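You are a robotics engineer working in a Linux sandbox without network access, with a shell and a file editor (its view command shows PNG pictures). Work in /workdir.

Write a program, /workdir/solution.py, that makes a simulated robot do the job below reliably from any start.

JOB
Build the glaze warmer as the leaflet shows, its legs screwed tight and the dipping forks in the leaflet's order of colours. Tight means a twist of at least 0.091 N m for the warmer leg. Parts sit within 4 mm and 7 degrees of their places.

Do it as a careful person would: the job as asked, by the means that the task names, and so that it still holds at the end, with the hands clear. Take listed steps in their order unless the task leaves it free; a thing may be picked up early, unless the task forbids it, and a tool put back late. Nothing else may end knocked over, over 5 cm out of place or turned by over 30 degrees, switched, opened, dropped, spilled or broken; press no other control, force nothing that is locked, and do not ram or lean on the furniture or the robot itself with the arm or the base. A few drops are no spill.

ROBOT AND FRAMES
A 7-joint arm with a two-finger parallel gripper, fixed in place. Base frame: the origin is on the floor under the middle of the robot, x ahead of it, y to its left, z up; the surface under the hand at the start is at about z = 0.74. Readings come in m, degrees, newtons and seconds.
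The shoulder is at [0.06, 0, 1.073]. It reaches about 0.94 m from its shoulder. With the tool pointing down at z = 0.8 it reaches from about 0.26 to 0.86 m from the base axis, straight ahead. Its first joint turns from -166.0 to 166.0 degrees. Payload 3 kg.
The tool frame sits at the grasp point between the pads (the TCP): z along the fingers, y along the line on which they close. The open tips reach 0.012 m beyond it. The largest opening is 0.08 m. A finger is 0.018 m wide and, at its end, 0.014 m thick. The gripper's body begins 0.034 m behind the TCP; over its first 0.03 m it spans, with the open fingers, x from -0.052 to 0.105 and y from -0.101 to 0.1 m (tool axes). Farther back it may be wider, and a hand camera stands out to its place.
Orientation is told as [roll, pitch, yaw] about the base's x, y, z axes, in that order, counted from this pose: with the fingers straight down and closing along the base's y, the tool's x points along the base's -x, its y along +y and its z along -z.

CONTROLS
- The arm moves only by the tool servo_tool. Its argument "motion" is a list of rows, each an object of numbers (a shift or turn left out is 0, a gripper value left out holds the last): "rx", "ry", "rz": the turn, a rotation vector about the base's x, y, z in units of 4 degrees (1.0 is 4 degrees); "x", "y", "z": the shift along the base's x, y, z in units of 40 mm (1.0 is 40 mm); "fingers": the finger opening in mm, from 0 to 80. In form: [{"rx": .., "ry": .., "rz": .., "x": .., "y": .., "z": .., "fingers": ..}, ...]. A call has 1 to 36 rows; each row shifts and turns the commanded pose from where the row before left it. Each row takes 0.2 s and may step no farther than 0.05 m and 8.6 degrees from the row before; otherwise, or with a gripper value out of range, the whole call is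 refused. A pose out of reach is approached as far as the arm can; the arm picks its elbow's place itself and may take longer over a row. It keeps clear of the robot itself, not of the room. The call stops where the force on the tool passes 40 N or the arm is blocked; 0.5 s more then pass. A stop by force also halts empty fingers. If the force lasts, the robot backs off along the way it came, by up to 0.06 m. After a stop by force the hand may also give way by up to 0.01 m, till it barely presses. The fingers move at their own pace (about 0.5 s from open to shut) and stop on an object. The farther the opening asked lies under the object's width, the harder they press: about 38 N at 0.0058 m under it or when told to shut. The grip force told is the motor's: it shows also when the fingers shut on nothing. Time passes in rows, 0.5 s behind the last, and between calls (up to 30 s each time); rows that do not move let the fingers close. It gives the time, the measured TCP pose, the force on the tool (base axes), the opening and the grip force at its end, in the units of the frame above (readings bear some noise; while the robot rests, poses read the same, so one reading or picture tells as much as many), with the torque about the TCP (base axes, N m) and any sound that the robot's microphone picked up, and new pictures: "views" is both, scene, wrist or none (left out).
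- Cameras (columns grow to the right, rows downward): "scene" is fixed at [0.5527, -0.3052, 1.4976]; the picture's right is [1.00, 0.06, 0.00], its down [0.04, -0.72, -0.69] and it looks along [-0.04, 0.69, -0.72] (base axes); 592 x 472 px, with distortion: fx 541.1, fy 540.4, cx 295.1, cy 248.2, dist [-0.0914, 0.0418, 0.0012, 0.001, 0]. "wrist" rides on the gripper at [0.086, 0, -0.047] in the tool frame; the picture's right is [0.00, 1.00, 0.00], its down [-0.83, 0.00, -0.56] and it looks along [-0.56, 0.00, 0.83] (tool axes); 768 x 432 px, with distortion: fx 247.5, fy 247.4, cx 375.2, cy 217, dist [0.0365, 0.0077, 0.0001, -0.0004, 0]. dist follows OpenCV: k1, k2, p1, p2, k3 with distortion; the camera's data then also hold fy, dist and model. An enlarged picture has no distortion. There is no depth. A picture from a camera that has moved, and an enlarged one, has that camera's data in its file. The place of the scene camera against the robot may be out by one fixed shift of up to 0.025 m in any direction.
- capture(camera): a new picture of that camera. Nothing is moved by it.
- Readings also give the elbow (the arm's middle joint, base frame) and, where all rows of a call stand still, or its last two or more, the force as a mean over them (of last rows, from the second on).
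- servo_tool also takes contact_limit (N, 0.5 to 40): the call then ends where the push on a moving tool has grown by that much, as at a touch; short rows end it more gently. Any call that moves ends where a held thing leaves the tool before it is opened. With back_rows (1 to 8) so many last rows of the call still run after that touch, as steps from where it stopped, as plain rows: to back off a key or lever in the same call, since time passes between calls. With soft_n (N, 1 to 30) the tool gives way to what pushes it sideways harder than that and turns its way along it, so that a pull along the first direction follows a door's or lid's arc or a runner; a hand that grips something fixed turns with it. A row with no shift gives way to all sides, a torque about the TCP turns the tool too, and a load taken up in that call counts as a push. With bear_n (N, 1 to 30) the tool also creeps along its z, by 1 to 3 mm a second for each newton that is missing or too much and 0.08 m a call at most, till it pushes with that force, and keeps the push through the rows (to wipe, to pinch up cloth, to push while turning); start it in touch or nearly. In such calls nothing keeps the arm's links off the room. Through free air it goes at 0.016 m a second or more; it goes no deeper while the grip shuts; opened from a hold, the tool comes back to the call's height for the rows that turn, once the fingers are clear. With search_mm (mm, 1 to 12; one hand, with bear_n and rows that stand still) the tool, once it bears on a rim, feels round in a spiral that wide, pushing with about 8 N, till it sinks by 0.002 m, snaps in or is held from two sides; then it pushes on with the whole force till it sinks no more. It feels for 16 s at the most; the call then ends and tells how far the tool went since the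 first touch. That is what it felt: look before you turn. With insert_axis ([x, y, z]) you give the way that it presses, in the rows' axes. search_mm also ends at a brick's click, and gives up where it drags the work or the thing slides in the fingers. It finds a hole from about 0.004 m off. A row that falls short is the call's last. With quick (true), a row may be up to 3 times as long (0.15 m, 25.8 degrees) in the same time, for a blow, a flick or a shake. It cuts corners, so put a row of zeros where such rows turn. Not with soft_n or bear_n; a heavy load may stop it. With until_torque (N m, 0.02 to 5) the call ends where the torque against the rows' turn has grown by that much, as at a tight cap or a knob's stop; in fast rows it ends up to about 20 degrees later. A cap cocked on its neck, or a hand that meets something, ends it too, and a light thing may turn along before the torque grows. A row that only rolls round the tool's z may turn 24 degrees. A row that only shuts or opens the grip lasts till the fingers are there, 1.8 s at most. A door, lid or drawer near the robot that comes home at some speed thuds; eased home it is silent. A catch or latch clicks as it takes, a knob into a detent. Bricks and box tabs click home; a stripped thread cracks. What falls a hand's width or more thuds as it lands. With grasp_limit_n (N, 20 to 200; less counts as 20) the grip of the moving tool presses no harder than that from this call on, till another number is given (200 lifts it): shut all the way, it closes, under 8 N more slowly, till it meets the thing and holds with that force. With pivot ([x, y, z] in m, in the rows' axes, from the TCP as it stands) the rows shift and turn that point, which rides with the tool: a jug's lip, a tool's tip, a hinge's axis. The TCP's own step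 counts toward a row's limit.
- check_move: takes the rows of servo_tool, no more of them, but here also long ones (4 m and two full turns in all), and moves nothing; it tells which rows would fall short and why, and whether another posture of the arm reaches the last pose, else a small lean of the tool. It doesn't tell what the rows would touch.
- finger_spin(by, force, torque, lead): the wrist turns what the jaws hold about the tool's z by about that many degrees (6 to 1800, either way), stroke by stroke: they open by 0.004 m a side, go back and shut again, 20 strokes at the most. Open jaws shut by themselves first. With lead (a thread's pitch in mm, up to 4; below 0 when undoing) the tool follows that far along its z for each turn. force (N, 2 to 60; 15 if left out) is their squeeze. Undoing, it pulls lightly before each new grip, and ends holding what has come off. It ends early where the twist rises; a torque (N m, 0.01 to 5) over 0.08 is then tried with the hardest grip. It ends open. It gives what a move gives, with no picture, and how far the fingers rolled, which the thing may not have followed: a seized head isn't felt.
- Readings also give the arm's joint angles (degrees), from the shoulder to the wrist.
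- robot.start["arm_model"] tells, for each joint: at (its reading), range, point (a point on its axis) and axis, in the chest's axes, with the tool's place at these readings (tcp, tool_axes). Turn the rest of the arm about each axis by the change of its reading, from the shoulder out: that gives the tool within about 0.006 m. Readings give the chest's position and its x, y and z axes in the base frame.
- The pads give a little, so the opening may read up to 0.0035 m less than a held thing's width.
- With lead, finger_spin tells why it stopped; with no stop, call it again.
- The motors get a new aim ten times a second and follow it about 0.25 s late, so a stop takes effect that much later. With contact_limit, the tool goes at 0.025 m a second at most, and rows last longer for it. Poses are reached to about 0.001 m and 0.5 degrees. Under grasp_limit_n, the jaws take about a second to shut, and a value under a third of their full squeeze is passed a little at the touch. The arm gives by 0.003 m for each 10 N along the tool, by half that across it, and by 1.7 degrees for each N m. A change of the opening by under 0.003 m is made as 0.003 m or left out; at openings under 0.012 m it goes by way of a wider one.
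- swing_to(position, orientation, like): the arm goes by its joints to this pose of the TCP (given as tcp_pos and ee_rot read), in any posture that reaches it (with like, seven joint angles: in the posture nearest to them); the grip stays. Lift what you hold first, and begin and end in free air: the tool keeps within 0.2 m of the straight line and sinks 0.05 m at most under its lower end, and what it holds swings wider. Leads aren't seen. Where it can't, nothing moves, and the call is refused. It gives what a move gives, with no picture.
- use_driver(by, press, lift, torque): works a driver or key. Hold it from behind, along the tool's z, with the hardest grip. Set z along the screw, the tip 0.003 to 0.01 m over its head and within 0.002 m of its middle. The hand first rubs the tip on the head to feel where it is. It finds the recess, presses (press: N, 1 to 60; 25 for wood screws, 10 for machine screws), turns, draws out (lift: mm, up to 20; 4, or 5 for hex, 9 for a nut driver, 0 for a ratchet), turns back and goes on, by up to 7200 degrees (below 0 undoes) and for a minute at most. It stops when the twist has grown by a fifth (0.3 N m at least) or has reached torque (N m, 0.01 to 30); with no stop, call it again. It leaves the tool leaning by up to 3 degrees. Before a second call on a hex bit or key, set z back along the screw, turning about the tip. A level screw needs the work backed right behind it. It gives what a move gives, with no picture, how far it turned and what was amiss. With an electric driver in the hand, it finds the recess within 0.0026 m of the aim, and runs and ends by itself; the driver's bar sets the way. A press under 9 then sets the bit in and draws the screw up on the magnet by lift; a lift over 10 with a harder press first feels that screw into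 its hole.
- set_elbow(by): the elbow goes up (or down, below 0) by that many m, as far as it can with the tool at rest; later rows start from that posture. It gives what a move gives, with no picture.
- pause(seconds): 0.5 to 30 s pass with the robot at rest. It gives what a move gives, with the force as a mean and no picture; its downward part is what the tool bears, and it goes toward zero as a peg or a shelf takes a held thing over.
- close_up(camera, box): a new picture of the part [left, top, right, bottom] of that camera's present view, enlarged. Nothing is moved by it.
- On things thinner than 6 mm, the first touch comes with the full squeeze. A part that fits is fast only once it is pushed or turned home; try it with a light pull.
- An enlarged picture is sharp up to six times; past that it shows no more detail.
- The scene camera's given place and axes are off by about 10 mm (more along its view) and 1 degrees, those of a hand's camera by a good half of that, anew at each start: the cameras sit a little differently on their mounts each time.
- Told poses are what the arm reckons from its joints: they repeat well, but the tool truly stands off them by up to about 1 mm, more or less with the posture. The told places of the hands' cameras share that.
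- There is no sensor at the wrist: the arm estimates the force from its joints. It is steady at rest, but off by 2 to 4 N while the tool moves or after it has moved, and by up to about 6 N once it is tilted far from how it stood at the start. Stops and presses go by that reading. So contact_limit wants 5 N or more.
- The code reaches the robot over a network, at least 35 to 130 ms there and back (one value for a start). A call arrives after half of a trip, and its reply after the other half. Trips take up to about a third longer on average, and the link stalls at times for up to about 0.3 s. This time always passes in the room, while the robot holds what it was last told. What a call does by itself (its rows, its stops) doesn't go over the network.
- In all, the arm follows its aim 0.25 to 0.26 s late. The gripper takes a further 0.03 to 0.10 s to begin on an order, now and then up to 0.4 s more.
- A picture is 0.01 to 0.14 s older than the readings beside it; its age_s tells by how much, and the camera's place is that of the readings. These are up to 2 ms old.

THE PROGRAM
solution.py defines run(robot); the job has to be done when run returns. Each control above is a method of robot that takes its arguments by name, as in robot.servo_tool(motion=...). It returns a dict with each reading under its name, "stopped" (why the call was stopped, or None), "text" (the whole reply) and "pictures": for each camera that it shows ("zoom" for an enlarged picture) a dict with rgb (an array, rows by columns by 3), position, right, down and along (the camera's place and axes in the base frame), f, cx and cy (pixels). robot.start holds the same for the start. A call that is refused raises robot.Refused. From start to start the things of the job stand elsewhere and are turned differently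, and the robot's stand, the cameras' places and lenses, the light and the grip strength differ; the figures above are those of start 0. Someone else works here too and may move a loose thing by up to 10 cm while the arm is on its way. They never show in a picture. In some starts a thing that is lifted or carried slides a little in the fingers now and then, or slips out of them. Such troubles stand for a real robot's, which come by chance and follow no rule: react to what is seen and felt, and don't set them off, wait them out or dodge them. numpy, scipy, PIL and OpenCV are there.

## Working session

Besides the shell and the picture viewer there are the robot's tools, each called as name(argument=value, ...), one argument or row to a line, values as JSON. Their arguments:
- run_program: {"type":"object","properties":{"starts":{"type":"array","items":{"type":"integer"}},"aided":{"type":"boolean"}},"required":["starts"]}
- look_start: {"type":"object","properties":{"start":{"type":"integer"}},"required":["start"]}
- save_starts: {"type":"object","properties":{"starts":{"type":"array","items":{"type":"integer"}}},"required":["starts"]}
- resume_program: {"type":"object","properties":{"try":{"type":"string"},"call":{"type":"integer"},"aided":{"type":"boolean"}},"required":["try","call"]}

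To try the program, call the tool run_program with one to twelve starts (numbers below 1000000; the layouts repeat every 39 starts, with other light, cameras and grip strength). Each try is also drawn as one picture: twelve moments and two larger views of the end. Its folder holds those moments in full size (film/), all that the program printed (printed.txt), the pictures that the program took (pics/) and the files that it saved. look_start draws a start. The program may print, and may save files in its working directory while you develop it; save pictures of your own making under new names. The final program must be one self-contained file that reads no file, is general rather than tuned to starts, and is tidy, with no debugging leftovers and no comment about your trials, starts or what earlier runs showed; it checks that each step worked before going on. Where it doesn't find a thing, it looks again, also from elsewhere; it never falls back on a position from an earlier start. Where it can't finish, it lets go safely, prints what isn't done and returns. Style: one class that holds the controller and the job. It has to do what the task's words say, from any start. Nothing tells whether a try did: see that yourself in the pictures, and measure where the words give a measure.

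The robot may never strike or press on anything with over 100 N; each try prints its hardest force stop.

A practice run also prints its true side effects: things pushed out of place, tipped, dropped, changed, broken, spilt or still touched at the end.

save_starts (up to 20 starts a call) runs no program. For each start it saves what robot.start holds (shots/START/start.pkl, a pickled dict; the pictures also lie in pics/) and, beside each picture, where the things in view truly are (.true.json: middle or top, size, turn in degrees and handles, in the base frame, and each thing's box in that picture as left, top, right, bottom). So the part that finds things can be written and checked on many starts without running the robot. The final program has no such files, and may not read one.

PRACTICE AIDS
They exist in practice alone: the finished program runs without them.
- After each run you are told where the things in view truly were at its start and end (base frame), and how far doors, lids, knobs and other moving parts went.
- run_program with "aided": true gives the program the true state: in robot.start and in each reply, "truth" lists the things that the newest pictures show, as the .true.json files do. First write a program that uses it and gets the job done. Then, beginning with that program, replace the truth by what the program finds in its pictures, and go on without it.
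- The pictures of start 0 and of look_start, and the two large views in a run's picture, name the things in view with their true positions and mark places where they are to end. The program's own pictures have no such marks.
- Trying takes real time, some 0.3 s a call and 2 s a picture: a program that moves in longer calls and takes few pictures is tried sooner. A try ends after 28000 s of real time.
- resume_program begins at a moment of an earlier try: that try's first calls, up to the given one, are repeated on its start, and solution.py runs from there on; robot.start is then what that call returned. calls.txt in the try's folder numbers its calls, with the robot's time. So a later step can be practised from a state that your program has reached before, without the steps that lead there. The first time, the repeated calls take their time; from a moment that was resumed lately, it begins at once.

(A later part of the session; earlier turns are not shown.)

```bash
cd /workdir; ls; ls dev; wc -l dev/p*.py; cat dev/mk.sh; cat dev/x4.py; cat dev/x5.py
```

```text
dev
pics
runs
shots
solution.py
start0
bak2
bak3
corr0.npy
d1.py
d2.py
d3.py
ed.py
f1.py
f2.py
f3.py
f4.py
final.py
g1.py
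lg.sh
lib0.py
m1.py
m2.py
m3.py
m4.py
m5.py
m6.py
m7.py
m_scene_0.png
m_scene_12.png
m_scene_24.png
m_scene_36.png
m_wrist_0.png
m_wrist_15.png
m_wrist_30.png
mk.sh
mont.py
off1.py
p1_head.py
p2_see.py
p3_move.py
p4_dev.py
r1.py
s1.py
sheet.py
slides.py
snap.py
sol_keep.py
spins.py
t.png
t2.png
truth.py
vis0.py
x1.py
x2.py
x3.py
x4.py
x5.py
  499 dev/p1_head.py
  354 dev/p2_see.py
  589 dev/p3_move.py
  105 dev/p4_dev.py
 1547 total
#!/bin/bash
cd /workdir/dev; cat p1_head.py p2_see.py p3_move.py > final.py; if [ "$1" = final ]; then cp final.py ../solution.py; else cat final.py p4_dev.py $1 > ../solution.py; fi; python3 -c "exec(open('/workdir/solution.py').read())" && wc -l ../solution.py

_DROP = lambda t: t.kind.slim
_line_up = GlazeWarmer.line_up
_done = set()
def _lu(self, support, place):
    thing = self.held; key = (thing.name, sum(bool(t.seat) for t in self.things))
    if _DROP(thing) and key not in _done and support is not self.ground:
        _done.add(key); rng = np.random.default_rng(int(abs(self.tool[0,3])*1e6))
        poses = [self.tool]
        for goal in self.route(self.over(support.pose @ place)): poses += path(poses[-1], goal)
        rows = [row_between(a, b) for a, b in zip(poses, poses[1:])]
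        k = int(len(rows) * rng.uniform(.15, .9)); rows[k]['fingers'] = min(80, self.opening / MM + 12); rows = rows[:k+2]
        for i in range(0, len(rows), 36): self.note(self.robot.servo_tool(motion=rows[i:i+36]))
        self.held = None; self.lose(thing, 'DROP')
    return _line_up(self, support, place)
GlazeWarmer.line_up = _lu
_steps = GlazeWarmer.steps
def _build(self):
    try:
        self.find_base(); self.read_leaflet(); self.survey(); self.note_racks()
        for name, support, place in _steps(self)[:4]: self.fit(name, self.named(support)[0], place)
    except RuntimeError as e: print('Stopped', e)
    self.free_hand()
GlazeWarmer.build = _build
```

```bash
cd /workdir; cat dev/p1_head.py
```

```text
"""Builds the glaze warmer as its leaflet shows, guided by the hand camera."""
from functools import partial
from itertools import combinations, product
from types import SimpleNamespace

import cv2
import numpy as np
from scipy.optimize import least_squares
from scipy.spatial.transform import Rotation

MM = 0.001
UP = np.array([0.0, 0.0, 1.0])
FINGERS_DOWN = np.diag([-1.0, 1.0, -1.0])
SHOULDER = np.array([0.06, 0.0, 1.073])
WRIST_BACK, WRIST_ASIDE, ARM_LENGTH = 0.207, 0.088, 0.714
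WRIST_MIDDLE, WRIST_SPAN = 45, 142
CAMERA_PLACE = np.array([0.086, 0.0, -0.047])
CAMERA_VIEW = np.array([-0.56, 0.0, 0.8285])
PAD_MIDDLE, PAD_HALF = 0.003, 0.009
WORKTOP = 0.74
BOARD, SLAB = 0.010, 0.016

# The hand without its fingers, as boxes in the tool frame (x0, x1, y0, y1, z0, z1 in mm).
HAND = MM * np.array([(-25, 25, -103, 103, -52, -34), (-31, 31, -103, 103, -110, -52),
                      (-54, -28, -25, 25, -90, -44), (66, 108, -17, 17, -88, -46),
                      (28, 80, -8, 8, -106, -72), (-55, 55, -55, 55, -300, -110)])
WRIST = MM * np.array([(-50, 50, -125, 125, -55, 55)])

# Colours as ranges of log(red / green) and log(blue / green), the base's slate being neutral.
COLOURS = {"grey": (-0.08, 0.16, -0.22, 0.06), "brass": (0.03, 0.80, -4.0, -0.70),
           "copper": (0.46, 1.6, -2.0, -0.42), "red": (0.50, 3.0, -0.45, 0.06),
           "pink": (0.25, 0.95, 0.08, 0.45), "blue": (-3.0, -0.22, 0.25, 3.0),
           "green": (-3.0, -0.30, -2.0, -0.10), "yellow": (0.0, 0.34, -4.0, -0.85)}
FORK_COLOURS = ("blue", "green", "yellow", "pink")
PARTS = {**{colour + " fork": 1 for colour in FORK_COLOURS},
         "leg": 4, "pot": 1, "cup": 2, "screen": 1, "lid": 1, "holder": 1, "tealight": 1, "plate": 1}

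LEG_HOLES = [(x, y) for x in (-43, 43) for y in (-43, 43)]
CUP_HOLES = [(145, -34), (145, 34)]
FORK_HOLES = [(78, y) for y in (-42, -14, 14, 42)]
RECESS, HOLDER_FLOOR, PLATE_TOP = 7, 10, 65
THREAD_PITCH, THREAD_TURNS = 1.0, 3
TIGHT = 0.091
ALL_ROUND = range(0, 360, 10)

# The leaflet's sheet, and where the pot stands in its plan (mm from the foot edge's middle).
SHEET_WIDTH, SHEET_HEIGHT, SHEET_LEAN = 430, 315, np.radians(32)
PLAN_POT = (80, 44)


def shape(tubes=(), boxes=(), bores=(), rings=(), lines=(), rods=(), **traits):
    """A kind of thing, from measures in mm.

    Its body is tubes (r0, r1, z0, z1) and boxes less bores (x, y, r). Its visible edges are
    rings (x, y, z, r), lines (start, end) and the flanks of rods (start, end, r, core), whose
    section is a core box of those half sizes, rounded by r.
    """
    traits = {"holds": [(0, yaw) for yaw in ALL_ROUND], "walls": (), "drop": 0, "round": True,
              "slim": False, "tail": None, **traits}
    kind = SimpleNamespace(tubes=MM * np.reshape(tubes, (-1, 4)), boxes=MM * np.reshape(boxes, (-1, 6)),
                           bores=MM * np.reshape(bores, (-1, 3)), **traits)
    points, tangents, radii, cores, cloud = ([np.zeros((0, 3))] for _ in range(5))
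    for x, y, z, r in rings:
        spokes = circle(int(np.clip(2.5 * r, 16, 64)))
        points.append([x, y, z] + r * spokes)
        tangents.append(np.cross(UP, spokes))
        radii.append(0 * spokes)
        cores.append(0 * spokes)
    flanks = [(a, b, side * r, core) for a, b, r, core in rods for side in (-1, 1)]
    for a, b, r, core in [(a, b, 0, 0) for a, b in lines] + flanks:
        along = np.subtract(b, a, dtype=float)
        count = int(np.clip(np.linalg.norm(along) / 3, 4, 30))
        points.append(a + np.outer((np.arange(count) + 0.5) / count, along))
        tangents.append(np.tile(unit(along), (count, 1)))
        radii.append(np.full((count, 3), r))
        cores.append(np.full((count, 3), core))
    for r0, r1, z0, z1 in tubes:
        for r, z in [(r1, z) for z in steps(z0, z1, 8)] + [(r, z1) for r in steps(r0, r1, 8)]:
            cloud.append(r * circle(max(6, int(1.3 * r))) + z * UP)
    for x0, x1, y0, y1, _, z1 in boxes:
        cloud.append(np.array(list(product(steps(x0, x1, 7), steps(y0, y1, 7), [z1]))))
    kind.points, kind.radii, kind.cores, kind.cloud = (MM * np.vstack(a) for a in (points, radii, cores, cloud))
    kind.tangents = np.vstack(tangents)
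    for x, y, r in kind.bores:
        kind.cloud = kind.cloud[np.hypot(*(kind.cloud[:, :2] - [x, y]).T) > r]
    kind.bounds = np.vstack([kind.boxes] + [(-r, r, -r, r, z0, z1) for _, r, z0, z1 in kind.tubes])
    kind.top = kind.bounds[:, 5].max()
    return kind


def unit(v):
    return v / (np.linalg.norm(v, axis=-1, keepdims=True) + 1e-12)


def steps(a, b, most):
    return np.linspace(a, b, int(np.ceil(abs(b - a) / most)) + 1)


def circle(count):
    angle = np.arange(count) * 2 * np.pi / count
    return np.column_stack([np.cos(angle), np.sin(angle), 0 * angle])


def border(x0, x1, y0, y1):
    corners = [(x0, y0, 0), (x1, y0, 0), (x1, y1, 0), (x0, y1, 0)]
    return [(corners[i - 1], corners[i]) for i in range(4)]


def upright(z0, z1, r):
    return (0, 0, z0), (0, 0, z1), r, 0


def fork(colour):
    return shape(tubes=[(0, 6.9, 54, 107.4), (0, 4.5, 44, 54), (0, 2, 0, 44)],
                 rings=[(0, 0, 107.3, 5.05), (0, 0, 54, 6.87)], rods=[upright(56, 101, 6.83), upright(22, 42, 1.5)],
                 patches=[(colour, z, 0, 4) for z in (68, 86, 104)], rims=[(105, 7)], stands=7, body=(55, 107), shaft=(64, 96),
                 width=13.8, tips=80, slack=17, entry=55, slim=True)


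# For the parts: patches (colour, z, r0, r1) and rims (z, r) show them from afar, a tail (colour,
# points) shows which way they face, and they stand that high over the board. width lies between
# the pads, whose tips reach down to tips; a part may slide by slack and still be held well; slim
# ones lie in the pads' grooves. A part first meets what takes it entry over its seat, and is let
# go drop over it.
KINDS = {
    "base": shape(boxes=[(-75, 185, -70, 70, -16, 0)], lines=border(-75, 185, -70, 70),
                  rings=[(0, 0, 0, 22.9)] + [(x, y, 0, 3.3) for x, y in LEG_HOLES]
                  + [(x, y, 0, 24.2) for x, y in CUP_HOLES], round=False),
    "leg": shape(tubes=[(0, 8, 6, 66), (0, 3, 0, 77)], rings=[(0, 0, 66, 8), (0, 0, 6, 8)],
                 rods=[upright(8, 27, 8), upright(46, 65, 8), upright(68, 74, 3)],
                 patches=[("brass", z, 0, 6) for z in (22, 44, 66)], rims=[(66, 8)], stands=10, body=(1, 76), shaft=(14, 54),
                 width=16, tips=40, slack=17, entry=3, drop=THREAD_TURNS * THREAD_PITCH, slim=True),
    "holder": shape(tubes=[(19.7, 22.5, 0, 18), (0, 22.5, 0, HOLDER_FLOOR)],
                    rings=[(0, 0, 18, 22.5), (0, 0, 18, 19.7), (0, 0, 1, 22.5)], rods=[upright(2, 17, 22.5)],
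                    patches=[("brass", 18, 0, 21)], rims=[(18, 22.5)], stands=0,
                    width=45, tips=RECESS + 1.5, slack=6, entry=RECESS),
    "tealight": shape(tubes=[(0, 18.9, 0, 16)], rings=[(0, 0, 16, 18.9), (0, 0, 0.5, 18.9)],
                      rods=[upright(1, 15, 18.9)], patches=[("white", 16, 0, 16)], rims=[(16, 18.9)],
                      stands=0, width=38, tips=7, slack=6, entry=16 - HOLDER_FLOOR, drop=2),
    "screen": shape(tubes=[(24.1, 27, 0, 32)], rings=[(0, 0, 32, 27), (0, 0, 32, 24.1), (0, 0, 0, 27)],
                    rods=[upright(1, 31, 27)], patches=[("copper", 32, 24.3, 26.7)],
                    rims=[(32, 27), (32, 24.1)], stands=0, width=54, tips=15, slack=11,
                    entry=16 + HOLDER_FLOOR - RECESS, walls=ALL_ROUND),
    "plate": shape(boxes=[(-56, 94, -56, 56, -5, 0)], bores=[(0, 0, 30.9)], lines=border(-56, 94, -56, 56),
                   rings=[(0, 0, 0, 30.9)] + [(x, y, 0, 3.85) for x, y in LEG_HOLES]
                   + [(x, y, 0, 5.2) for x, y in FORK_HOLES],
                   patches=[("grey", 0, 34, 50), ("warm", 0, 0, 24)], rims=[(0, 30.9)], stands=19,
                   tail=("grey", [(x, y, 0) for x in (58, 66, 89) for y in (-50, -28, 0, 28, 50)]),
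                   width=26, tips=-11.5, slack=7, entry=11, round=False,
                   holds=[(y, yaw) for y in (-42.8, 42.8) for yaw in (0, 180)]),
    "cup": shape(tubes=[(24, 27, 10, 34), (0, 23.5, 0, 10)], rings=[(0, 0, 34, 27), (0, 0, 34, 24)],
                 rods=[upright(16, 33, 27)], patches=[("white", 34, 24.3, 26.7), ("grey", 34, 0, 21)],
                 rims=[(34, 27), (34, 24)], stands=0, width=54, tips=21, slack=8, entry=RECESS,
                 walls=ALL_ROUND),
    "pot": shape(tubes=[(34, 36.9, 14, 50), (0, 36.9, 14, 17), (0, 30, 0, 14)], boxes=[(-88, -38, -5, 5, 33, 43)],
                 rings=[(0, 0, 49.7, 36.9), (0, 0, 50, 34), (0, 0, 14, 36.9)],
                 rods=[upright(16, 48, 36.9), ((-83, 0, 38), (-43, 0, 38), 2.5, (0, 3.9, 3.4))],
                 patches=[("red", 50, 34.3, 36.7), ("grey", 50, 0, 31)], rims=[(50, 36.9), (50, 34)],
                 tail=("red", [(-x, 0, 41) for x in range(46, 85, 3)]), stands=0,
                 width=75, tips=28, slack=14, entry=14, round=False, walls=range(-135, 136, 15),
                 holds=[(0, side + yaw) for side in (0, 180) for yaw in range(-56, 57, 8)]),
    "lid": shape(tubes=[(0, 37, 6, 9), (0, 20, 9, 12), (0, 7.5, 9, 31), (0, 33, 0, 6)],
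                 rings=[(0, 0, 8.7, 37.1), (0, 0, 31, 6)], rods=[upright(15, 29, 7.5)],
                 patches=[("red", 9, 0, 34)], rims=[(9, 37)], stands=0,
                 width=15, tips=15, slack=10, entry=6),
    **{colour + " fork": fork(colour) for colour in FORK_COLOURS},
    "board": shape(boxes=[(0, 0, 0, 0, 0, 0)]),
    "leg rack": shape(boxes=[(-92, 92, -20, 20, 0, 16)]),
    "fork rack": shape(boxes=[(-92, 92, -21, 21, 0, 61)]),
    "plate rest": shape(boxes=[(-45, 80, -5, 5, 0, 14), (-45, -33, -45, 45, 0, 14), (58, 80, -45, 45, 0, 14)]),
    "leaflet": shape(boxes=[(-SHEET_WIDTH / 2, SHEET_WIDTH / 2, 0, SHEET_HEIGHT, -3, 0)]),
}


def wrap(degrees):
    return (degrees + 180) % 360 - 180


def frame(position, axes=np.eye(3)):
    pose = np.eye(4)
    pose[:3, :3], pose[:3, 3] = axes, position
    return pose


def turn(yaw, pitch=0.0, roll=0.0):
    return Rotation.from_euler("xyz", [roll, pitch, yaw], degrees=True).as_matrix()


def tool_axes(yaw, pitch=0.0, roll=0.0):
    return turn(yaw, pitch, roll) @ FINGERS_DOWN


def twist(values):
    return frame(values[:3], Rotation.from_rotvec(values[3:]).as_matrix())


def carry(pose, points):
    return points @ pose[:3, :3].T + pose[:3, 3]


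def local(pose, points):
    return (points - pose[:3, 3]) @ pose[:3, :3]


def shifted(pose, offset):
    return frame(pose[:3, 3] + offset, pose[:3, :3])


def yaw_of(pose):
    return np.degrees(np.arctan2(pose[1, 0], pose[0, 0]))


def lean_of(pose):
    return np.degrees(np.arccos(np.clip(pose[2, 2], -1, 1)))


def heading(degrees):
    return turn(degrees)[:, 0]


def bearing(position):
    return np.degrees(np.arctan2(position[1] - SHOULDER[1], position[0] - SHOULDER[0]))


def apart(a, b):
    return np.linalg.norm((a - b)[..., :2], axis=-1)


def levelled(pose, level):
    return at_level(frame(pose[:3, 3], turn(yaw_of(pose))), level)


def laid(place, axis):
    """The pose of a rod with this axis, its y level and its x upward."""
    return frame(place, turn(np.degrees(np.arctan2(-axis[1], -axis[0])), -np.degrees(np.arccos(axis[2]))))


def fallen(pose):
    return lean_of(pose) > 15


def misfit(kind, a, b):
    """How far the thing's edges lie apart at most in the two poses."""
    return np.linalg.norm(carry(a, kind.points) - carry(b, kind.points), axis=1).max()


def at_level(pose, level):
    return shifted(pose, (level - pose[2, 3]) * UP)


def angles_of(tool):
    """The tool's yaw, pitch and roll, the yaw counted the way that the wrist can turn."""
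    roll, pitch, yaw = Rotation.from_matrix(tool[:3, :3] @ FINGERS_DOWN).as_euler("xyz", degrees=True)
    middle = bearing(tool[:3, 3]) + WRIST_MIDDLE
    return np.array([middle + wrap(yaw - middle), pitch, roll])


def wrist_of(tool):
    """Where the forearm ends for this pose."""
    back = tool[:3, 3] - WRIST_BACK * tool[:3, 2]
    return back - WRIST_ASIDE * unit(np.cross(tool[:3, 2], np.cross(back - SHOULDER, tool[:3, 2])))


def stretch(tool):
    return np.linalg.norm(wrist_of(tool) - SHOULDER)


def slant_of(tool):
    return 180 - lean_of(tool)


def reachable(tool):
    aside, steep = angles_of(tool)[0] - bearing(tool[:3, 3]) - WRIST_MIDDLE, max(0.0, slant_of(tool) - 30)
    return stretch(tool) < ARM_LENGTH and steep < 27 and 3 * steep - WRIST_SPAN < aside < WRIST_SPAN


def drawn_in(tool):
    """The pose, brought so near that the tool can turn there at will."""
    return shifted(tool, -max(0.0, apart(tool[:3, 3], SHOULDER) - 0.68) * heading(bearing(tool[:3, 3])))


def path(start, end, stride=0.03, eased=True):
    """The poses after start on the straight way to end."""
    a, b, way = angles_of(start), angles_of(end), end[:3, 3] - start[:3, 3]
    count = int(np.ceil(max(1.0, np.linalg.norm(way) / stride, np.linalg.norm(b - a) / 5)))
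    shares = np.arange(1, count + 1) / count
    return [frame(start[:3, 3] + share * way, tool_axes(*(a + share * (b - a))))
            for share in (shares ** 2 * (3 - 2 * shares) if eased else shares)]


def row_between(a, b):
    spin = Rotation.from_matrix(b[:3, :3] @ a[:3, :3].T).as_rotvec(degrees=True)
    return dict(zip(("x", "y", "z", "rx", "ry", "rz"), np.r_[(b[:3, 3] - a[:3, 3]) / 0.04, spin / 4].tolist()))


def hold(reach, width, shut=None, raised=0.0):
    """A way to hold a thing: the tool's pose in its frame before and after the fingers shut.

    The fingers go down by raised more, as far as there is room.
    """
    return SimpleNamespace(reach=reach, shut=reach if shut is None else shut, width=width, raised=raised)


def pads_at(point, axes):
    return frame(point, axes) @ frame(-PAD_MIDDLE * UP)


def grasps(kind, pitch):
    """The holds across the thing with this lean of the tool."""
    lean = np.radians(abs(pitch))
    height = kind.tips * MM + PAD_HALF * (np.cos(lean) + np.sin(lean))
    return [hold(pads_at([0, y * MM, height], tool_axes(yaw, pitch)), kind.width * MM) for y, yaw in kind.holds]


def pinches(kind, roll):
    """The holds on a vessel's wall with this lean of the tool; the vessel tips to meet the pads."""
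    found = []
    for angle, side in product(kind.walls if roll >= 0 else (), (-1, 1)):
        inner, outer, _, top = kind.tubes[0]
        point, yaw = (inner + outer) / 2 * heading(angle) + (top - PAD_HALF) * UP, angle + 90 * side
        found.append(hold(pads_at(point, tool_axes(yaw, 0, side * roll)), outer - inner, pads_at(point, tool_axes(yaw))))
    return found


def slants(kind, pitch, skew=0):
    """The holds across a fallen rod with this angle between it and the tool; shutting swings it by skew."""
    angle, axes = np.radians(abs(pitch)), tool_axes(0 if pitch > 0 else 180, pitch)
    raised = (PAD_HALF + MM) * (abs(np.cos(angle)) + np.sin(angle)) + (2.5 - kind.width / 2) * MM
    points = [[raised, 0, z * MM] for z in steps(*kind.shaft, 13)]
    return [hold(pads_at(point, turn(0, 0, skew) @ axes), kind.width * MM, pads_at(point, axes), raised)
            for point in points]


def all_turns(pose):
    return [pose @ frame([0, 0, 0], turn(yaw)) for yaw in ALL_ROUND]


def top_of(thing):
    return carry(thing.pose, thing.kind.cloud)[:, 2].max()


def jaws(held, spare):
    """The opening that leaves spare (mm) on each side of the hold."""
    skew = np.linalg.norm(held.reach[:3, 1] - held.shut[:3, 1])
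    return min(0.08, max(0.014, held.width + 2 * spare * MM + 2 * PAD_HALF * skew))


def box_distance(boxes, points):
    """Each point's distance from the nearest of the boxes; below 0 inside."""
    gap = np.maximum(boxes[:, 0::2] - points[..., None, :], points[..., None, :] - boxes[:, 1::2])
    return (np.linalg.norm(np.maximum(gap, 0), axis=-1) + np.minimum(gap.max(-1), 0)).min(-1)


def corners(boxes):
    return np.array([c for box in boxes for c in product(box[0:2], box[2:4], box[4:6])])


def finger_boxes(opening):
    gap = opening / 2 / MM
    one = [(-10, 10, gap, gap + 14.5, -6, 12), (-11, 11, gap + 9, gap + 21, -16, -6),
           (-12, 12, gap + 14, gap + 27, -34, -16)]
    return MM * np.array(one + [(x0, x1, -y1, -y0, z0, z1) for x0, x1, y0, y1, z0, z1 in one])


def inside(kind, points, skin):
    """Which points, in the thing's frame, lie deeper in its body than skin."""
    radius, height = np.hypot(points[..., 0], points[..., 1]), points[..., 2]
    hit = np.zeros(height.shape, bool)
    for r0, r1, z0, z1 in kind.tubes:
        hit |= (radius > r0 + skin * (r0 > 0)) & (radius < r1 - skin) & (height > z0 + skin) & (height < z1 - skin)
    for box in kind.boxes:
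        hit |= np.all((points > box[0::2] + skin) & (points < box[1::2] - skin), axis=-1)
    for x, y, r in kind.bores:
        hit &= np.hypot(points[..., 0] - x, points[..., 1] - y) > r + skin
    return hit


def outline(kind, pose, eye):
    """Points and tangents of the thing's edges as seen from eye, in the base frame."""
    sight = local(pose, eye) - kind.points
    sight -= kind.tangents * np.sum(sight * kind.tangents, axis=1, keepdims=True)
    sine = np.minimum(np.abs(kind.radii) / (np.linalg.norm(sight, axis=1, keepdims=True) + 1e-9), 1)
    flank = kind.radii * np.sqrt(1 - sine ** 2) * np.cross(kind.tangents, unit(sight))
    points = kind.points + flank + np.abs(kind.radii) * sine * unit(sight) + kind.cores * np.sign(flank)
    return carry(pose, points), kind.tangents @ pose[:3, :3].T


def project(view, points):
    q = local(view.pose, points)
    depth = np.maximum(q[..., 2], 1e-3)
    x, y = np.clip(q[..., 0] / depth, -3, 3), np.clip(q[..., 1] / depth, -3, 3)
    k1, k2, p1, p2, _ = view.dist
    r = x * x + y * y
    gain = 1 + k1 * r + k2 * r * r
    bent = [x * gain + 2 * p1 * x * y + p2 * (r + 2 * x * x), y * gain + p1 * (r + 2 * y * y) + 2 * p2 * x * y]
    return np.stack(bent, -1) * view.focal + view.centre


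def on_level(view, pixels, level):
    """Where the sight lines through these pixels meet the height level."""
    lens = np.array([[view.focal[0], 0, view.centre[0]], [0, view.focal[1], view.centre[1]], [0, 0, 1]])
    flat = cv2.undistortPoints(np.array(pixels, float).reshape(-1, 1, 2), lens, view.dist).reshape(-1, 2)
    rays = np.column_stack([flat, np.ones(len(flat))]) @ view.pose[:3, :3].T
    return view.pose[:3, 3] + rays * ((level - view.pose[2, 3]) / np.minimum(rays[:, 2], -1e-3))[:, None]


def in_picture(view, pixels, margin=2):
    return np.all((pixels > margin) & (pixels < np.array(view.rgb.shape[1::-1]) - 1 - margin), axis=-1)


def sample(image, pixels, method=cv2.INTER_LINEAR):
    pixels = np.clip(pixels, -9, 9999).astype(np.float32)
    return cv2.remap(image, pixels[..., 0], pixels[..., 1], method, borderMode=cv2.BORDER_REPLICATE)


def edge_field(image, floor):
    """Each pixel's edge direction as a doubled angle, of length 1 for an edge well over floor."""
    gx, gy = (cv2.Sobel(image, cv2.CV_32F, *order, scale=1 / 8) for order in ((1, 0), (0, 1)))
    xx, yy, xy = (gx * gx).sum(-1), (gy * gy).sum(-1), (gx * gy).sum(-1)
    return np.dstack([xx - yy, 2 * xy]) / (xx + yy + floor ** 2)[..., None]


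def normals(view, points, tangents):
    pixels = project(view, points)
    along = unit(project(view, points + 1e-4 * tangents) - pixels)
    return pixels, np.stack([along[..., 1], -along[..., 0]], -1)


def nearest_edges(view, points, tangents, window):
    """For each model point: the edge pixel within window (m) across it, its normal, and if there is one."""
    pixels, across = normals(view, points, tangents)
    span = max(2.0, window * view.focal[0] / np.median(local(view.pose, points)[:, 2]))
    offsets = np.arange(-np.ceil(span) - 1.5, np.ceil(span) + 1.6, 0.5)
    profile = sample(view.tone, pixels[:, None] + across[:, None] * offsets[:, None], cv2.INTER_CUBIC)
    slope = np.linalg.norm(profile[:, 2:] - profile[:, :-2], axis=2)
    before, at, after, offsets = slope[:, :-2], slope[:, 1:-1], slope[:, 2:], offsets[2:-2]
    merit = np.where((at >= before) & (at >= after), at * np.exp(-(offsets / span) ** 2), 0)
    best = np.arange(len(points)), merit.argmax(1)
    bend = np.minimum(before[best] - 2 * at[best] + after[best], -1e-6)
    offset = offsets[best[1]] + 0.25 * np.clip((before[best] - after[best]) / bend, -1, 1)
    found = (merit[best] > 0) & (at[best] > view.faint) & in_picture(view, pixels, span)
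    return pixels + across * offset[:, None], across, found


def disc_kernel(r0, r1, cell):
    size = int(r1 / cell) + 2
    radius = cell * np.hypot(*np.mgrid[-size:size + 1, -size:size + 1])
    kernel = np.clip((r1 - radius) / cell + 0.5, 0, 1) * np.clip((radius - r0) / cell + 0.5 + (r0 == 0), 0, 1)
    return (kernel / kernel.sum()).astype(np.float32)


def peaks(score, count, spacing):
    """The (row, column) of the highest separate peaks."""
    score, found = score.copy(), []
    for _ in range(count):
        row, column = np.unravel_index(score.argmax(), score.shape)
        found.append((row, column))
        cv2.circle(score, (int(column), int(row)), int(spacing), -1e3, -1)
    return found


def floor_grid(low, high, cell):
    x, y = np.meshgrid(np.arange(low[0], high[0], cell), np.arange(low[1], high[1], cell))
    return np.dstack([x, y, 0 * x])


def blobs(mask, least):
    """Centre and area of each patch of the mask, the largest first."""
    _, _, stats, centres = cv2.connectedComponentsWithStats(mask.astype(np.uint8))
    found = [(centre, area) for centre, area in zip(centres[1:], stats[1:, cv2.CC_STAT_AREA]) if area >= least]
    return sorted(found, key=lambda blob: -blob[1])


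def spindles(mask):
    """The two end pixels of the mask's largest patches, each both ways round."""
    _, labels, stats, _ = cv2.connectedComponentsWithStats(mask.astype(np.uint8))
    found = []
    for label in 1 + np.argsort(-stats[1:, cv2.CC_STAT_AREA])[:3]:
        pixels = np.argwhere(labels == label)[:, ::-1]
        if len(pixels) > 80:
            middle, axis = pixels.mean(0), np.linalg.eigh(np.cov(pixels.T))[1][:, 1]
            ends = middle + np.outer(np.percentile((pixels - middle) @ axis, [0, 100]), axis)
            found += [ends, ends[::-1]]
    return found


def triangulate(views, spindles, length, level):
    """The ends of a rod of this length that the views show at these pixels, and the misfit (m)."""
    def misses(values):
        ends = values.reshape(2, 3)
        found = [[np.linalg.norm(ends[1] - ends[0]) - length]]
        for view, pixels in zip(views, spindles):
            x, y = unit(pixels[1] - pixels[0])
            miss = (project(view, ends) - pixels) * local(view.pose, ends)[:, 2:] / view.focal
            found += [miss @ [-y, x], miss @ [x, y] / 4]
        return np.concatenate(found)

    fit = least_squares(misses, on_level(views[0], spindles[0], level).ravel(), max_nfev=15)
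    return fit.x.reshape(2, 3), np.linalg.norm(fit.fun)
```

```bash
cd /workdir; cat dev/p2_see.py
```

```text
class GlazeWarmer:
    """The robot's controller and the job."""

    def __init__(self, robot):
        self.robot = robot
        self.mount = np.eye(4)
        self.slate = np.full(3, 110.0)
        self.things = []
        self.held, self.hold, self.grip = None, None, None
        self.base = self.thing("base", frame([0, 0, WORKTOP + BOARD + SLAB]))
        self.ground = self.thing("board", np.eye(4))
        self.fork_order, self.floor, self.lost_at = None, None, None
        self.note(robot.start)
        self.wide = self.view(robot.start["pictures"]["wrist"])

    @staticmethod
    def thing(name, pose):
        return SimpleNamespace(name=name, kind=KINDS[name], pose=pose, home=pose, seat=None, tight=False)

    @property
    def board(self):
        return self.base.pose[2, 3] - SLAB

    def named(self, name):
        return [thing for thing in self.things if thing.name == name]

    # ---- Pictures ----

    def view(self, picture, on_hand=True):
        left, _, right = np.linalg.svd(np.column_stack([picture[axis] for axis in ("right", "down", "along")]))
        told = frame(picture["position"], left @ right)
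        rough = 16 * np.sqrt(picture["rgb"].astype(np.float32))
        tone = cv2.GaussianBlur(rough, (0, 0), 1.0)
        grain = np.median(np.linalg.norm(tone[:, 1:] - tone[:, :-1], axis=2))
        return SimpleNamespace(rgb=picture["rgb"], tone=tone, faint=max(2.5, 3 * grain), told=told,
                               pose=told @ self.mount if on_hand else told, field=None,
                               focal=np.array([picture["f"], picture.get("fy", picture["f"])]),
                               centre=np.array([picture["cx"], picture["cy"]]),
                               dist=np.array(picture.get("dist", np.zeros(5)), float),
                               tool=self.tool, opening=self.opening)

    def capture(self):
        return self.view(self.robot.capture(camera="wrist")["pictures"]["wrist"])

    def enlarge(self, low, high):
        """A close-up of the hand camera that holds the pixels from low to high."""
        size = np.array(self.wide.rgb.shape[1::-1], float)
        low, high = np.clip(low, 0, size), np.clip(high, 0, size)
        half = size / 2 * np.clip(np.max((high - low) / size), 1 / 5.5, 0.9)
        middle = np.clip((low + high) / 2, half, size - half)
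        box = [int(round(v)) for v in (*(middle - half), *(middle + half))]
        return self.view(self.robot.close_up(camera="wrist", box=box)["pictures"]["zoom"])

    def close_up(self, points, margin=0.012):
        """A close-up of these points and of the margin round them."""
        self.wide.pose = self.tool @ np.linalg.inv(self.wide.tool) @ self.wide.told @ self.mount
        pixels = project(self.wide, points)
        pad = margin * self.wide.focal[0] / np.median(local(self.wide.pose, points)[:, 2])
        return self.enlarge(pixels.min(0) - pad, pixels.max(0) + pad)

    def coloured(self, rgb, colour):
        """Which pixels have this colour."""
        balanced = rgb * (self.slate[1] / self.slate) + 8
        red, blue = np.log(balanced[..., 0] / balanced[..., 1]), np.log(balanced[..., 2] / balanced[..., 1])
        if colour == "warm":
            return red - blue > 0.25
        r0, r1, b0, b1 = COLOURS["grey" if colour == "white" else colour]
        lit = balanced.max(-1) > (1.35 if colour == "white" else 0.3) * self.slate[1]
        return lit & (red > r0) & (red < r1) & (blue > b0) & (blue < b1)

    # ---- Fitting a thing's edges to pictures ----

    def visible(self, view, thing, pose):
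        """Which of the thing's edge points the view shows, the fingers and other things considered."""
        def in_the_way(other):
            ends = local(other.pose, corners(np.column_stack([rays.min((0, 1)), rays.max((0, 1))]).reshape(1, 6)))
            return np.any(np.all((other.kind.bounds[:, 0::2] < ends.max(0)) & (other.kind.bounds[:, 1::2] > ends.min(0)), 1))

        eye = view.pose[:3, 3]
        points, _ = outline(thing.kind, pose, eye)
        seen = in_picture(view, project(view, points), 4) & (local(view.pose, points)[:, 2] > 0.02)
        if not seen.any():
            return seen
        sight, length = unit(eye - points[seen])[:, None], np.linalg.norm(eye - points[seen], axis=1)[:, None]
        rays = points[seen, None] + sight * np.minimum(length, np.arange(MM, 0.22, 1.5 * MM))[..., None]
        hidden = inside(thing.kind, local(pose, rays), 0.4 * MM).any(1)
        for other in self.things:
            if other is not thing and other.name != "plate rest" and in_the_way(other):
                own = local(other.pose, rays)
                hidden |= inside(other.kind, own, 1.5 * MM).any(1)
                hidden |= inside(other.kind, own if len(other.kind.tubes) else own[:, 6:], -MM).any(1)
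        near_hand = points[seen, None] + sight * (length - np.arange(0.06, 0.125, 2 * MM)).clip(0)[..., None]
        hidden |= box_distance(finger_boxes(view.opening), local(view.tool, near_hand)).min(1) < 0.7 * MM
        seen[seen] = ~hidden
        return seen

    def best_of(self, views, thing, middle, poses, blur):
        """Of the poses round middle, the one whose outline lies best on the edges, blurred by blur (m)."""
        poses = np.array(poses)
        total = np.zeros(len(poses))
        for view in views:
            seen = self.visible(view, thing, middle) | (not thing.kind.round and thing is not self.held)
            if seen.sum() < 8:
                continue
            if view.field is None:
                view.field = edge_field(view.tone, 1.5 * view.faint)
            field = cv2.GaussianBlur(view.field, (0, 0), max(
                0.5, blur * view.focal[0] / max(0.05, local(view.pose, middle[:3, 3])[2])))
            points, tangents = outline(thing.kind, middle, view.pose[:3, 3])
            points, tangents = local(middle, points[seen][::2]), tangents[seen][::2] @ middle[:3, :3]
            axes = poses[:, :3, :3].transpose(0, 2, 1)
            pixels, across = normals(view, points @ axes + poses[:, None, :3, 3], tangents @ axes)
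            edge = sample(field, pixels) * in_picture(view, pixels)[..., None]
            x, y = across[..., 0], across[..., 1]
            total += np.sum(edge[..., 0] * (x * x - y * y) + edge[..., 1] * 2 * x * y, axis=1)
        return poses[total.argmax()]

    def refine(self, views, thing, pose, spread, pivot=None, windows=(1.5, 1.0, 0.7, 0.5)):
        """Draws the pose onto the views' edges, and tells which share of its outline lies on one.

        spread gives the likely shifts (mm) and turns (degrees) in the frame pivot.
        """
        pivot = frame(pose[:3, 3]) if pivot is None else pivot
        spread = np.r_[MM * np.array(spread[:3]), np.radians(spread[3:])]
        sights = [(view, self.visible(view, thing, pose)) for view in views]
        sights = [(view, seen) for view, seen in sights if seen.sum() >= 8]
        if not sights:
            return pose, 0.0
        start, change = np.linalg.inv(pivot) @ pose, np.zeros(6)
        for window in (*windows, windows[-1]):
            pose = pivot @ twist(change) @ start
            slopes, misses, hits = [], [], []
            for view, seen in sights:
                points, tangents = (a[seen] for a in outline(thing.kind, pose, view.pose[:3, 3]))
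                edges, across, found = nearest_edges(view, points, tangents, window * MM)
                pixels, arm = project(view, points), points - pivot[:3, 3]
                blur = np.maximum(0.6, 0.2 * MM * view.focal[0] / local(view.pose, points)[:, 2])
                motions = [*pivot[:3, :3].T, *(np.cross(axis, arm) for axis in pivot[:3, :3].T)]
                slope = np.column_stack([np.sum((project(view, points + 1e-5 * motion) - pixels) * across, 1)
                                         for motion in motions]) / 1e-5
                miss = np.sum((edges - pixels) * across, 1) / blur
                slopes.append((slope / blur[:, None] * spread)[found])
                misses.append(miss[found])
                hits.append(found & (np.abs(miss) < 2))
            slope, miss, step = np.vstack(slopes), np.concatenate(misses), np.zeros(6)
            for _ in range(5):
                weight = min(1.0, 40 / max(len(miss), 1)) / (1 + ((miss - slope @ step) / (2 * window)) ** 2)
                step = np.linalg.solve(slope.T @ (weight[:, None] * slope) + np.eye(6),
                                       slope.T @ (weight * miss) - change / np.maximum(spread, 1e-12))
            change = change + step * spread
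        return pivot @ twist(change) @ start, np.concatenate(hits).mean()

    def facing(self, views, thing, pose):
        """Turns the pose about its upright till the thing's tail lies where the views show it."""
        colour, marks = thing.kind.tail
        poses = np.array([pose @ frame([0, 0, 0], turn(angle)) for angle in range(0, 360, 2)])
        points, votes = np.array([carry(pose, MM * np.array(marks)) for pose in poses]), 0
        for view in views:
            pixels = project(view, points)
            votes = votes + (self.coloured(sample(view.rgb, pixels), colour) & in_picture(view, pixels)).sum(1)
        return self.best_of(views, thing, pose, poses[votes >= 0.7 * votes.max()], MM)

    def settle(self, views, thing, pose, within, depths=(0,)):
        """Fits a standing thing within that distance (m) of the pose, nearer or farther by depths (mm)."""
        sight = pose[:3, 3] - views[0].pose[:3, 3]
        cell = max(within / 7, 0.6 * MM)
        span = steps(-within, within, cell)
        pose = self.best_of(views, thing, pose, [shifted(pose, [x, y, 0] + sight / sight[2] * z * MM)
                                                 for z in depths for x in span for y in span], 0.6 * cell)
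        if thing.kind.tail:
            pose = self.facing(views, thing, pose)
        if not thing.kind.round:
            pose = self.best_of(views, thing, pose, [pose @ frame([0, 0, 0], turn(a)) for a in steps(-6, 6, 0.5)], cell)
        return self.refine(views, thing, pose, (3, 3, 0.5 if thing.kind.slim else 1.5, 0, 0, 0 if thing.kind.round else 3))

    # ---- Finding things ----

    def spot_base(self, view, low, high, cell):
        """The base's pose from the pattern of its three dark recesses, or None."""
        grid = floor_grid(low, high, cell) + self.base.pose[2, 3] * UP
        pixels = project(view, grid)
        flat = np.log(sample(view.rgb, pixels).astype(np.float32) + 10)
        light, tint = flat.mean(-1), np.abs(flat[..., 0] - flat[..., 2])
        pit, rim = disc_kernel(0, 0.019, cell), disc_kernel(0.027, 0.034, cell)
        around = cv2.filter2D(light, -1, rim)
        uneven = np.sqrt(np.maximum(cv2.filter2D(light ** 2, -1, rim) - around ** 2, 0))
        dark = around - cv2.filter2D(light, -1, pit) - uneven - cv2.filter2D(tint, -1, rim)
        dark *= in_picture(view, pixels)
        spots = [(grid[at], dark[at]) for at in peaks(dark, 12, 0.03 / cell) if dark[at] > 0.05]
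        best, most = None, 0.0
        for (a, dark_a), (b, dark_b), (c, dark_c) in product(spots, repeat=3):
            towards = (b + c) / 2 - a
            pose = frame(a, turn(np.degrees(np.arctan2(towards[1], towards[0]))))
            miss = np.abs(local(pose, np.array([b, c]))[:, :2] - MM * np.array(CUP_HOLES)).max()
            if miss < 0.014 and min(dark_a, dark_b, dark_c) > most:
                best, most = shifted(pose, (towards - 0.145 * unit(towards)) * 2 / 3), min(dark_a, dark_b, dark_c)
        return best

    def calibrate(self, views):
        """Fits the camera's true place on its mount and the base's pose to views from several sides."""
        def arrange(values):
            self.mount = twist(values[:6])
            self.base.pose = shifted(start, values[6:9]) @ frame([0, 0, 0], turn(np.degrees(values[9])))
            for view in views:
                view.pose = view.told @ self.mount

        def misses(values):
            arrange(values)
            points = carry(self.base.pose, self.base.kind.points)
            return np.concatenate([np.sum((project(view, points[index]) - edges) * across, 1)
                                   for view, index, edges, across in marks] + [30 * values[:6]])

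        start, values = self.base.pose, np.zeros(10)
        fitted = [self.settle([view], self.base, self.settle([view], self.base, start, 0.025)[0], 0.004,
                              steps(-18, 18, 3))[0] for view in views]
        marks = []
        for view, pose in zip(views, fitted):
            pose, share = self.refine([view], self.base, pose, (5, 5, 8, 1.5, 1.5, 2), windows=(3, 2, 1.2, 0.7))
            if share > 0.6:
                index = np.flatnonzero(self.visible(view, self.base, pose))
                points, tangents = (a[index] for a in outline(self.base.kind, pose, view.pose[:3, 3]))
                edges, across, found = nearest_edges(view, points, tangents, 0.7 * MM)
                marks.append((view, index[found], edges[found], across[found]))
        if len(marks) < max(4, len(views) - 1):
            return False
        for scale in (10.0, 0.7):
            fit = least_squares(misses, values, loss="soft_l1", f_scale=scale, x_scale=MM)
            values = fit.x
        arrange(values)
        slate = carry(self.base.pose, MM * ([80, 0, 0] + 22 * circle(40)))
        self.slate = np.mean([np.median(sample(view.rgb, project(view, slate)[None])[0], 0)
                              for view, *_ in marks], axis=0)
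        return np.median(np.abs(fit.fun)) < 1.0

    def unclaimed(self, view, height):
        """The pixels that no known thing of at least this height covers."""
        free = np.ones(view.rgb.shape[:2], np.float32)
        for thing in self.things:
            if len(thing.kind.tubes) and thing.kind.top >= height:
                pixels = project(view, carry(thing.pose, thing.kind.cloud))
                if in_picture(view, pixels).any():
                    cv2.fillConvexPoly(free, cv2.convexHull(pixels.astype(np.int32)), 0)
        return free

    def likelihood(self, views, kind, grid, cell):
        """For each place on the grid, how well the views show this kind standing there."""
        total, weights = np.zeros(grid.shape[:2], np.float32), 1e-3
        for view in views:
            ground, colour, edge = grid + (self.board + kind.stands * MM) * UP, 1.0, 0.0
            for name, z, r0, r1 in kind.patches:
                mask = self.coloured(view.rgb, name) * self.unclaimed(view, kind.top)
                flat = sample(mask, project(view, ground + z * MM * UP))
                colour = colour * cv2.filter2D(flat, -1, disc_kernel(r0 * MM, r1 * MM, cell)).clip(0)
            for z, r in kind.rims:
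                pixels = project(view, ground + z * MM * UP)
                field = edge_field(sample(view.tone, pixels), 3 * view.faint)
                ring = disc_kernel(r * MM - cell / 2, r * MM + cell / 2, cell)
                y, x = np.mgrid[:len(ring), :len(ring)] - len(ring) // 2
                for channel, wave in enumerate((np.cos, np.sin)):
                    kernel = (ring * wave(2 * np.arctan2(y, x))).astype(np.float32)
                    edge = edge + cv2.filter2D(field[..., channel], -1, kernel) / len(kind.rims)
            whole = cv2.filter2D(in_picture(view, pixels).astype(np.float32), -1, ring) > 0.9
            weight = whole * (0.3 / np.linalg.norm(ground - view.pose[:3, 3], axis=-1)) ** 4
            total += weight * colour ** (1 / len(kind.patches)) * edge.clip(0)
            weights = weights + weight
        return (total / weights).astype(np.float32)

    def detect(self, views, name, count):
        """Up to count poses at which the views show such a thing standing, known things apart."""
        probe, cell = self.thing(name, np.eye(4)), 1.5 * MM
        others = [thing.pose[:3, 3] for thing in self.things if len(thing.kind.tubes)]
        eyes = np.array([view.pose[:3, 3] for view in views])
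        middles = np.vstack([on_level(view, [np.array(view.rgb.shape[1::-1]) / 2], self.board) for view in views])
        area = np.vstack([eyes, middles])
        grid = floor_grid(area.min(0) - 0.27, area.max(0) + 0.27, cell)
        score, found = self.likelihood(views, probe.kind, grid, cell), []
        for at in peaks(score, count + 4, 0.02 / cell):
            if score[at] < max(0.12, 0.3 * score.max()) or any(apart(grid[at], o) < 0.015 for o in others):
                continue
            pose = frame(grid[at] + (self.board + probe.kind.stands * MM) * UP)
            near = sorted((view for view in views if in_picture(view, project(view, pose[:3, 3]), 15)),
                          key=lambda view: apart(view.pose[:3, 3], pose[:3, 3]))[:2]
            if not near:
                continue
            if probe.kind.tail:
                pose = self.facing(near, probe, pose)
            fits = [self.settle([view], probe, pose, 0.003) for view in near]
            share = np.mean([share for _, share in fits])
            if share > 0.4:
                found.append((score[at] * share, fits[0][0]))
        return [pose for _, pose in sorted(found, key=lambda entry: -entry[0])[:count]]

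    def settle_rod(self, views, thing, pose, within):
        """Fits a rod that lies or leans about as the pose says, to within that distance (m)."""
        middle = frame(np.mean(thing.kind.body) * MM * UP)
        shifts, turns, none = steps(-within, within, MM), steps(-9, 9, 1.5), [0]
        sideways, upward, lengthwise = ((none, shifts, none, turns, none), (shifts, none, none, none, turns),
                                        (none, none, 2 * shifts, none, none))
        for ranges in [sideways, lengthwise] + [upward, sideways, lengthwise] * (len(views) > 1):
            pose = self.best_of(views, thing, pose, [
                pose @ middle @ frame([x, y, z], turn(0, pitch, roll)) @ np.linalg.inv(middle)
                for x, y, z, roll, pitch in product(*ranges)], 0.8 * MM)
        doubt = 3 if len(views) > 1 else 0.7
        pose, share = self.refine(views, thing, pose, (doubt, 3, 3, 3, doubt, 0), pose @ middle)
        return laid(pose[:3, 3], pose[:3, 2]), share

    def detect_rod(self, views, name):
        """The pose, if any, in which the views show a leg or fork that may have fallen, as a list."""
        probe, found = self.thing(name, np.eye(4)), []
        foot, head = MM * np.array(probe.kind.body)
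        masks = [cv2.medianBlur(self.coloured(view.rgb, probe.kind.patches[0][0]).astype(np.uint8), 5) for view in views]
        sights = [(view, spindles(mask * self.unclaimed(view, 0))) for view, mask in zip(views, masks)]
        guesses = [triangulate((a, b), pair, head - foot, self.board + 0.02)
                   for (a, in_a), (b, in_b) in combinations(sights, 2) for pair in product(in_a, in_b)]
        guesses = [guess for guess in guesses if guess[1] < 0.005 and guess[0][:, 2].min() > self.board - 0.02]
        marks = np.outer([foot + MM, foot + 3 * MM, head - MM, head - 3 * MM, foot - 4 * MM, head + 4 * MM], UP)
        for ends, _ in sorted(guesses, key=lambda guess: guess[1])[:8]:
            axis = unit(ends[1] - ends[0])
            pose, share = self.settle_rod(views, probe, laid(ends[0] - foot * axis, axis), 0.004)
            filled = np.mean([sample(mask, project(view, carry(pose, marks))[None])[0] @ [1, 1, 1, 1, -2, -2]
                              for view, mask in zip(views, masks)]) / 4
            if share > 0.65 and pose[2, 2] > -0.7:
                found.append((share + filled / 2, pose if fallen(pose) else frame(pose[:3, 3])))
        return [pose for _, pose in sorted(found, key=lambda entry: -entry[0])[:1]]

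    def read_plan(self, view):
        """Reads the forks' order and the leaflet's pose from a close-up of the plan from above."""
        red = cv2.morphologyEx(self.coloured(view.rgb, "red").astype(np.uint8), cv2.MORPH_CLOSE, np.ones((7, 7)))
        depth = cv2.distanceTransform(red, cv2.DIST_L2, 5)
        depth[~in_picture(view, np.dstack(np.indices(depth.shape)[::-1]), min(depth.shape) / 4)] = 0
        radius = depth.max()
        if radius < 10:
            return None
        core = cv2.morphologyEx(red, cv2.MORPH_OPEN, (disc_kernel(0, 0.5 * radius, 1) > 0).astype(np.uint8))
        deepest = np.array(np.unravel_index(depth.argmax(), depth.shape)[::-1])
        pot = min(blobs(core, 1), key=lambda blob: np.linalg.norm(blob[0] - deepest))[0]
        dots = [[centre for centre, area in blobs(self.coloured(view.rgb, colour), 0.02 * radius ** 2)
                 if area < 0.4 * radius ** 2 and 1.5 < np.linalg.norm(centre - pot) / radius < 4][:6]
                for colour in FORK_COLOURS]
        plan = np.array([(0, 0, 1)] + [(x, y, 1) for x, y in FORK_HOLES], float)
        for chosen in product(*dots):
            middle = np.mean(chosen, axis=0)
            leftward = np.array([middle[1] - pot[1], pot[0] - middle[0]])
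            order = np.argsort(np.array(chosen) @ leftward)
            marks = np.vstack([pot, np.array(chosen)[order]])
            mapping = np.linalg.lstsq(plan, marks, rcond=None)[0]
            scales = np.linalg.svd(mapping[:2], compute_uv=False) * 37.5 / radius
            if np.abs(plan @ mapping - marks).max() < 0.08 * radius and 0.7 < scales[1] <= scales[0] < 1.8:
                level = self.board - BOARD + PLAN_POT[1] * MM * np.cos(SHEET_LEAN)
                a, b = on_level(view, [pot, middle], level)
                axes = turn(np.degrees(np.arctan2(b[1] - a[1], b[0] - a[0])), 0, 90 - np.degrees(SHEET_LEAN))
                return [FORK_COLOURS[i] for i in order], frame(a - axes[:, :2] @ PLAN_POT * MM, axes)
        return None
```

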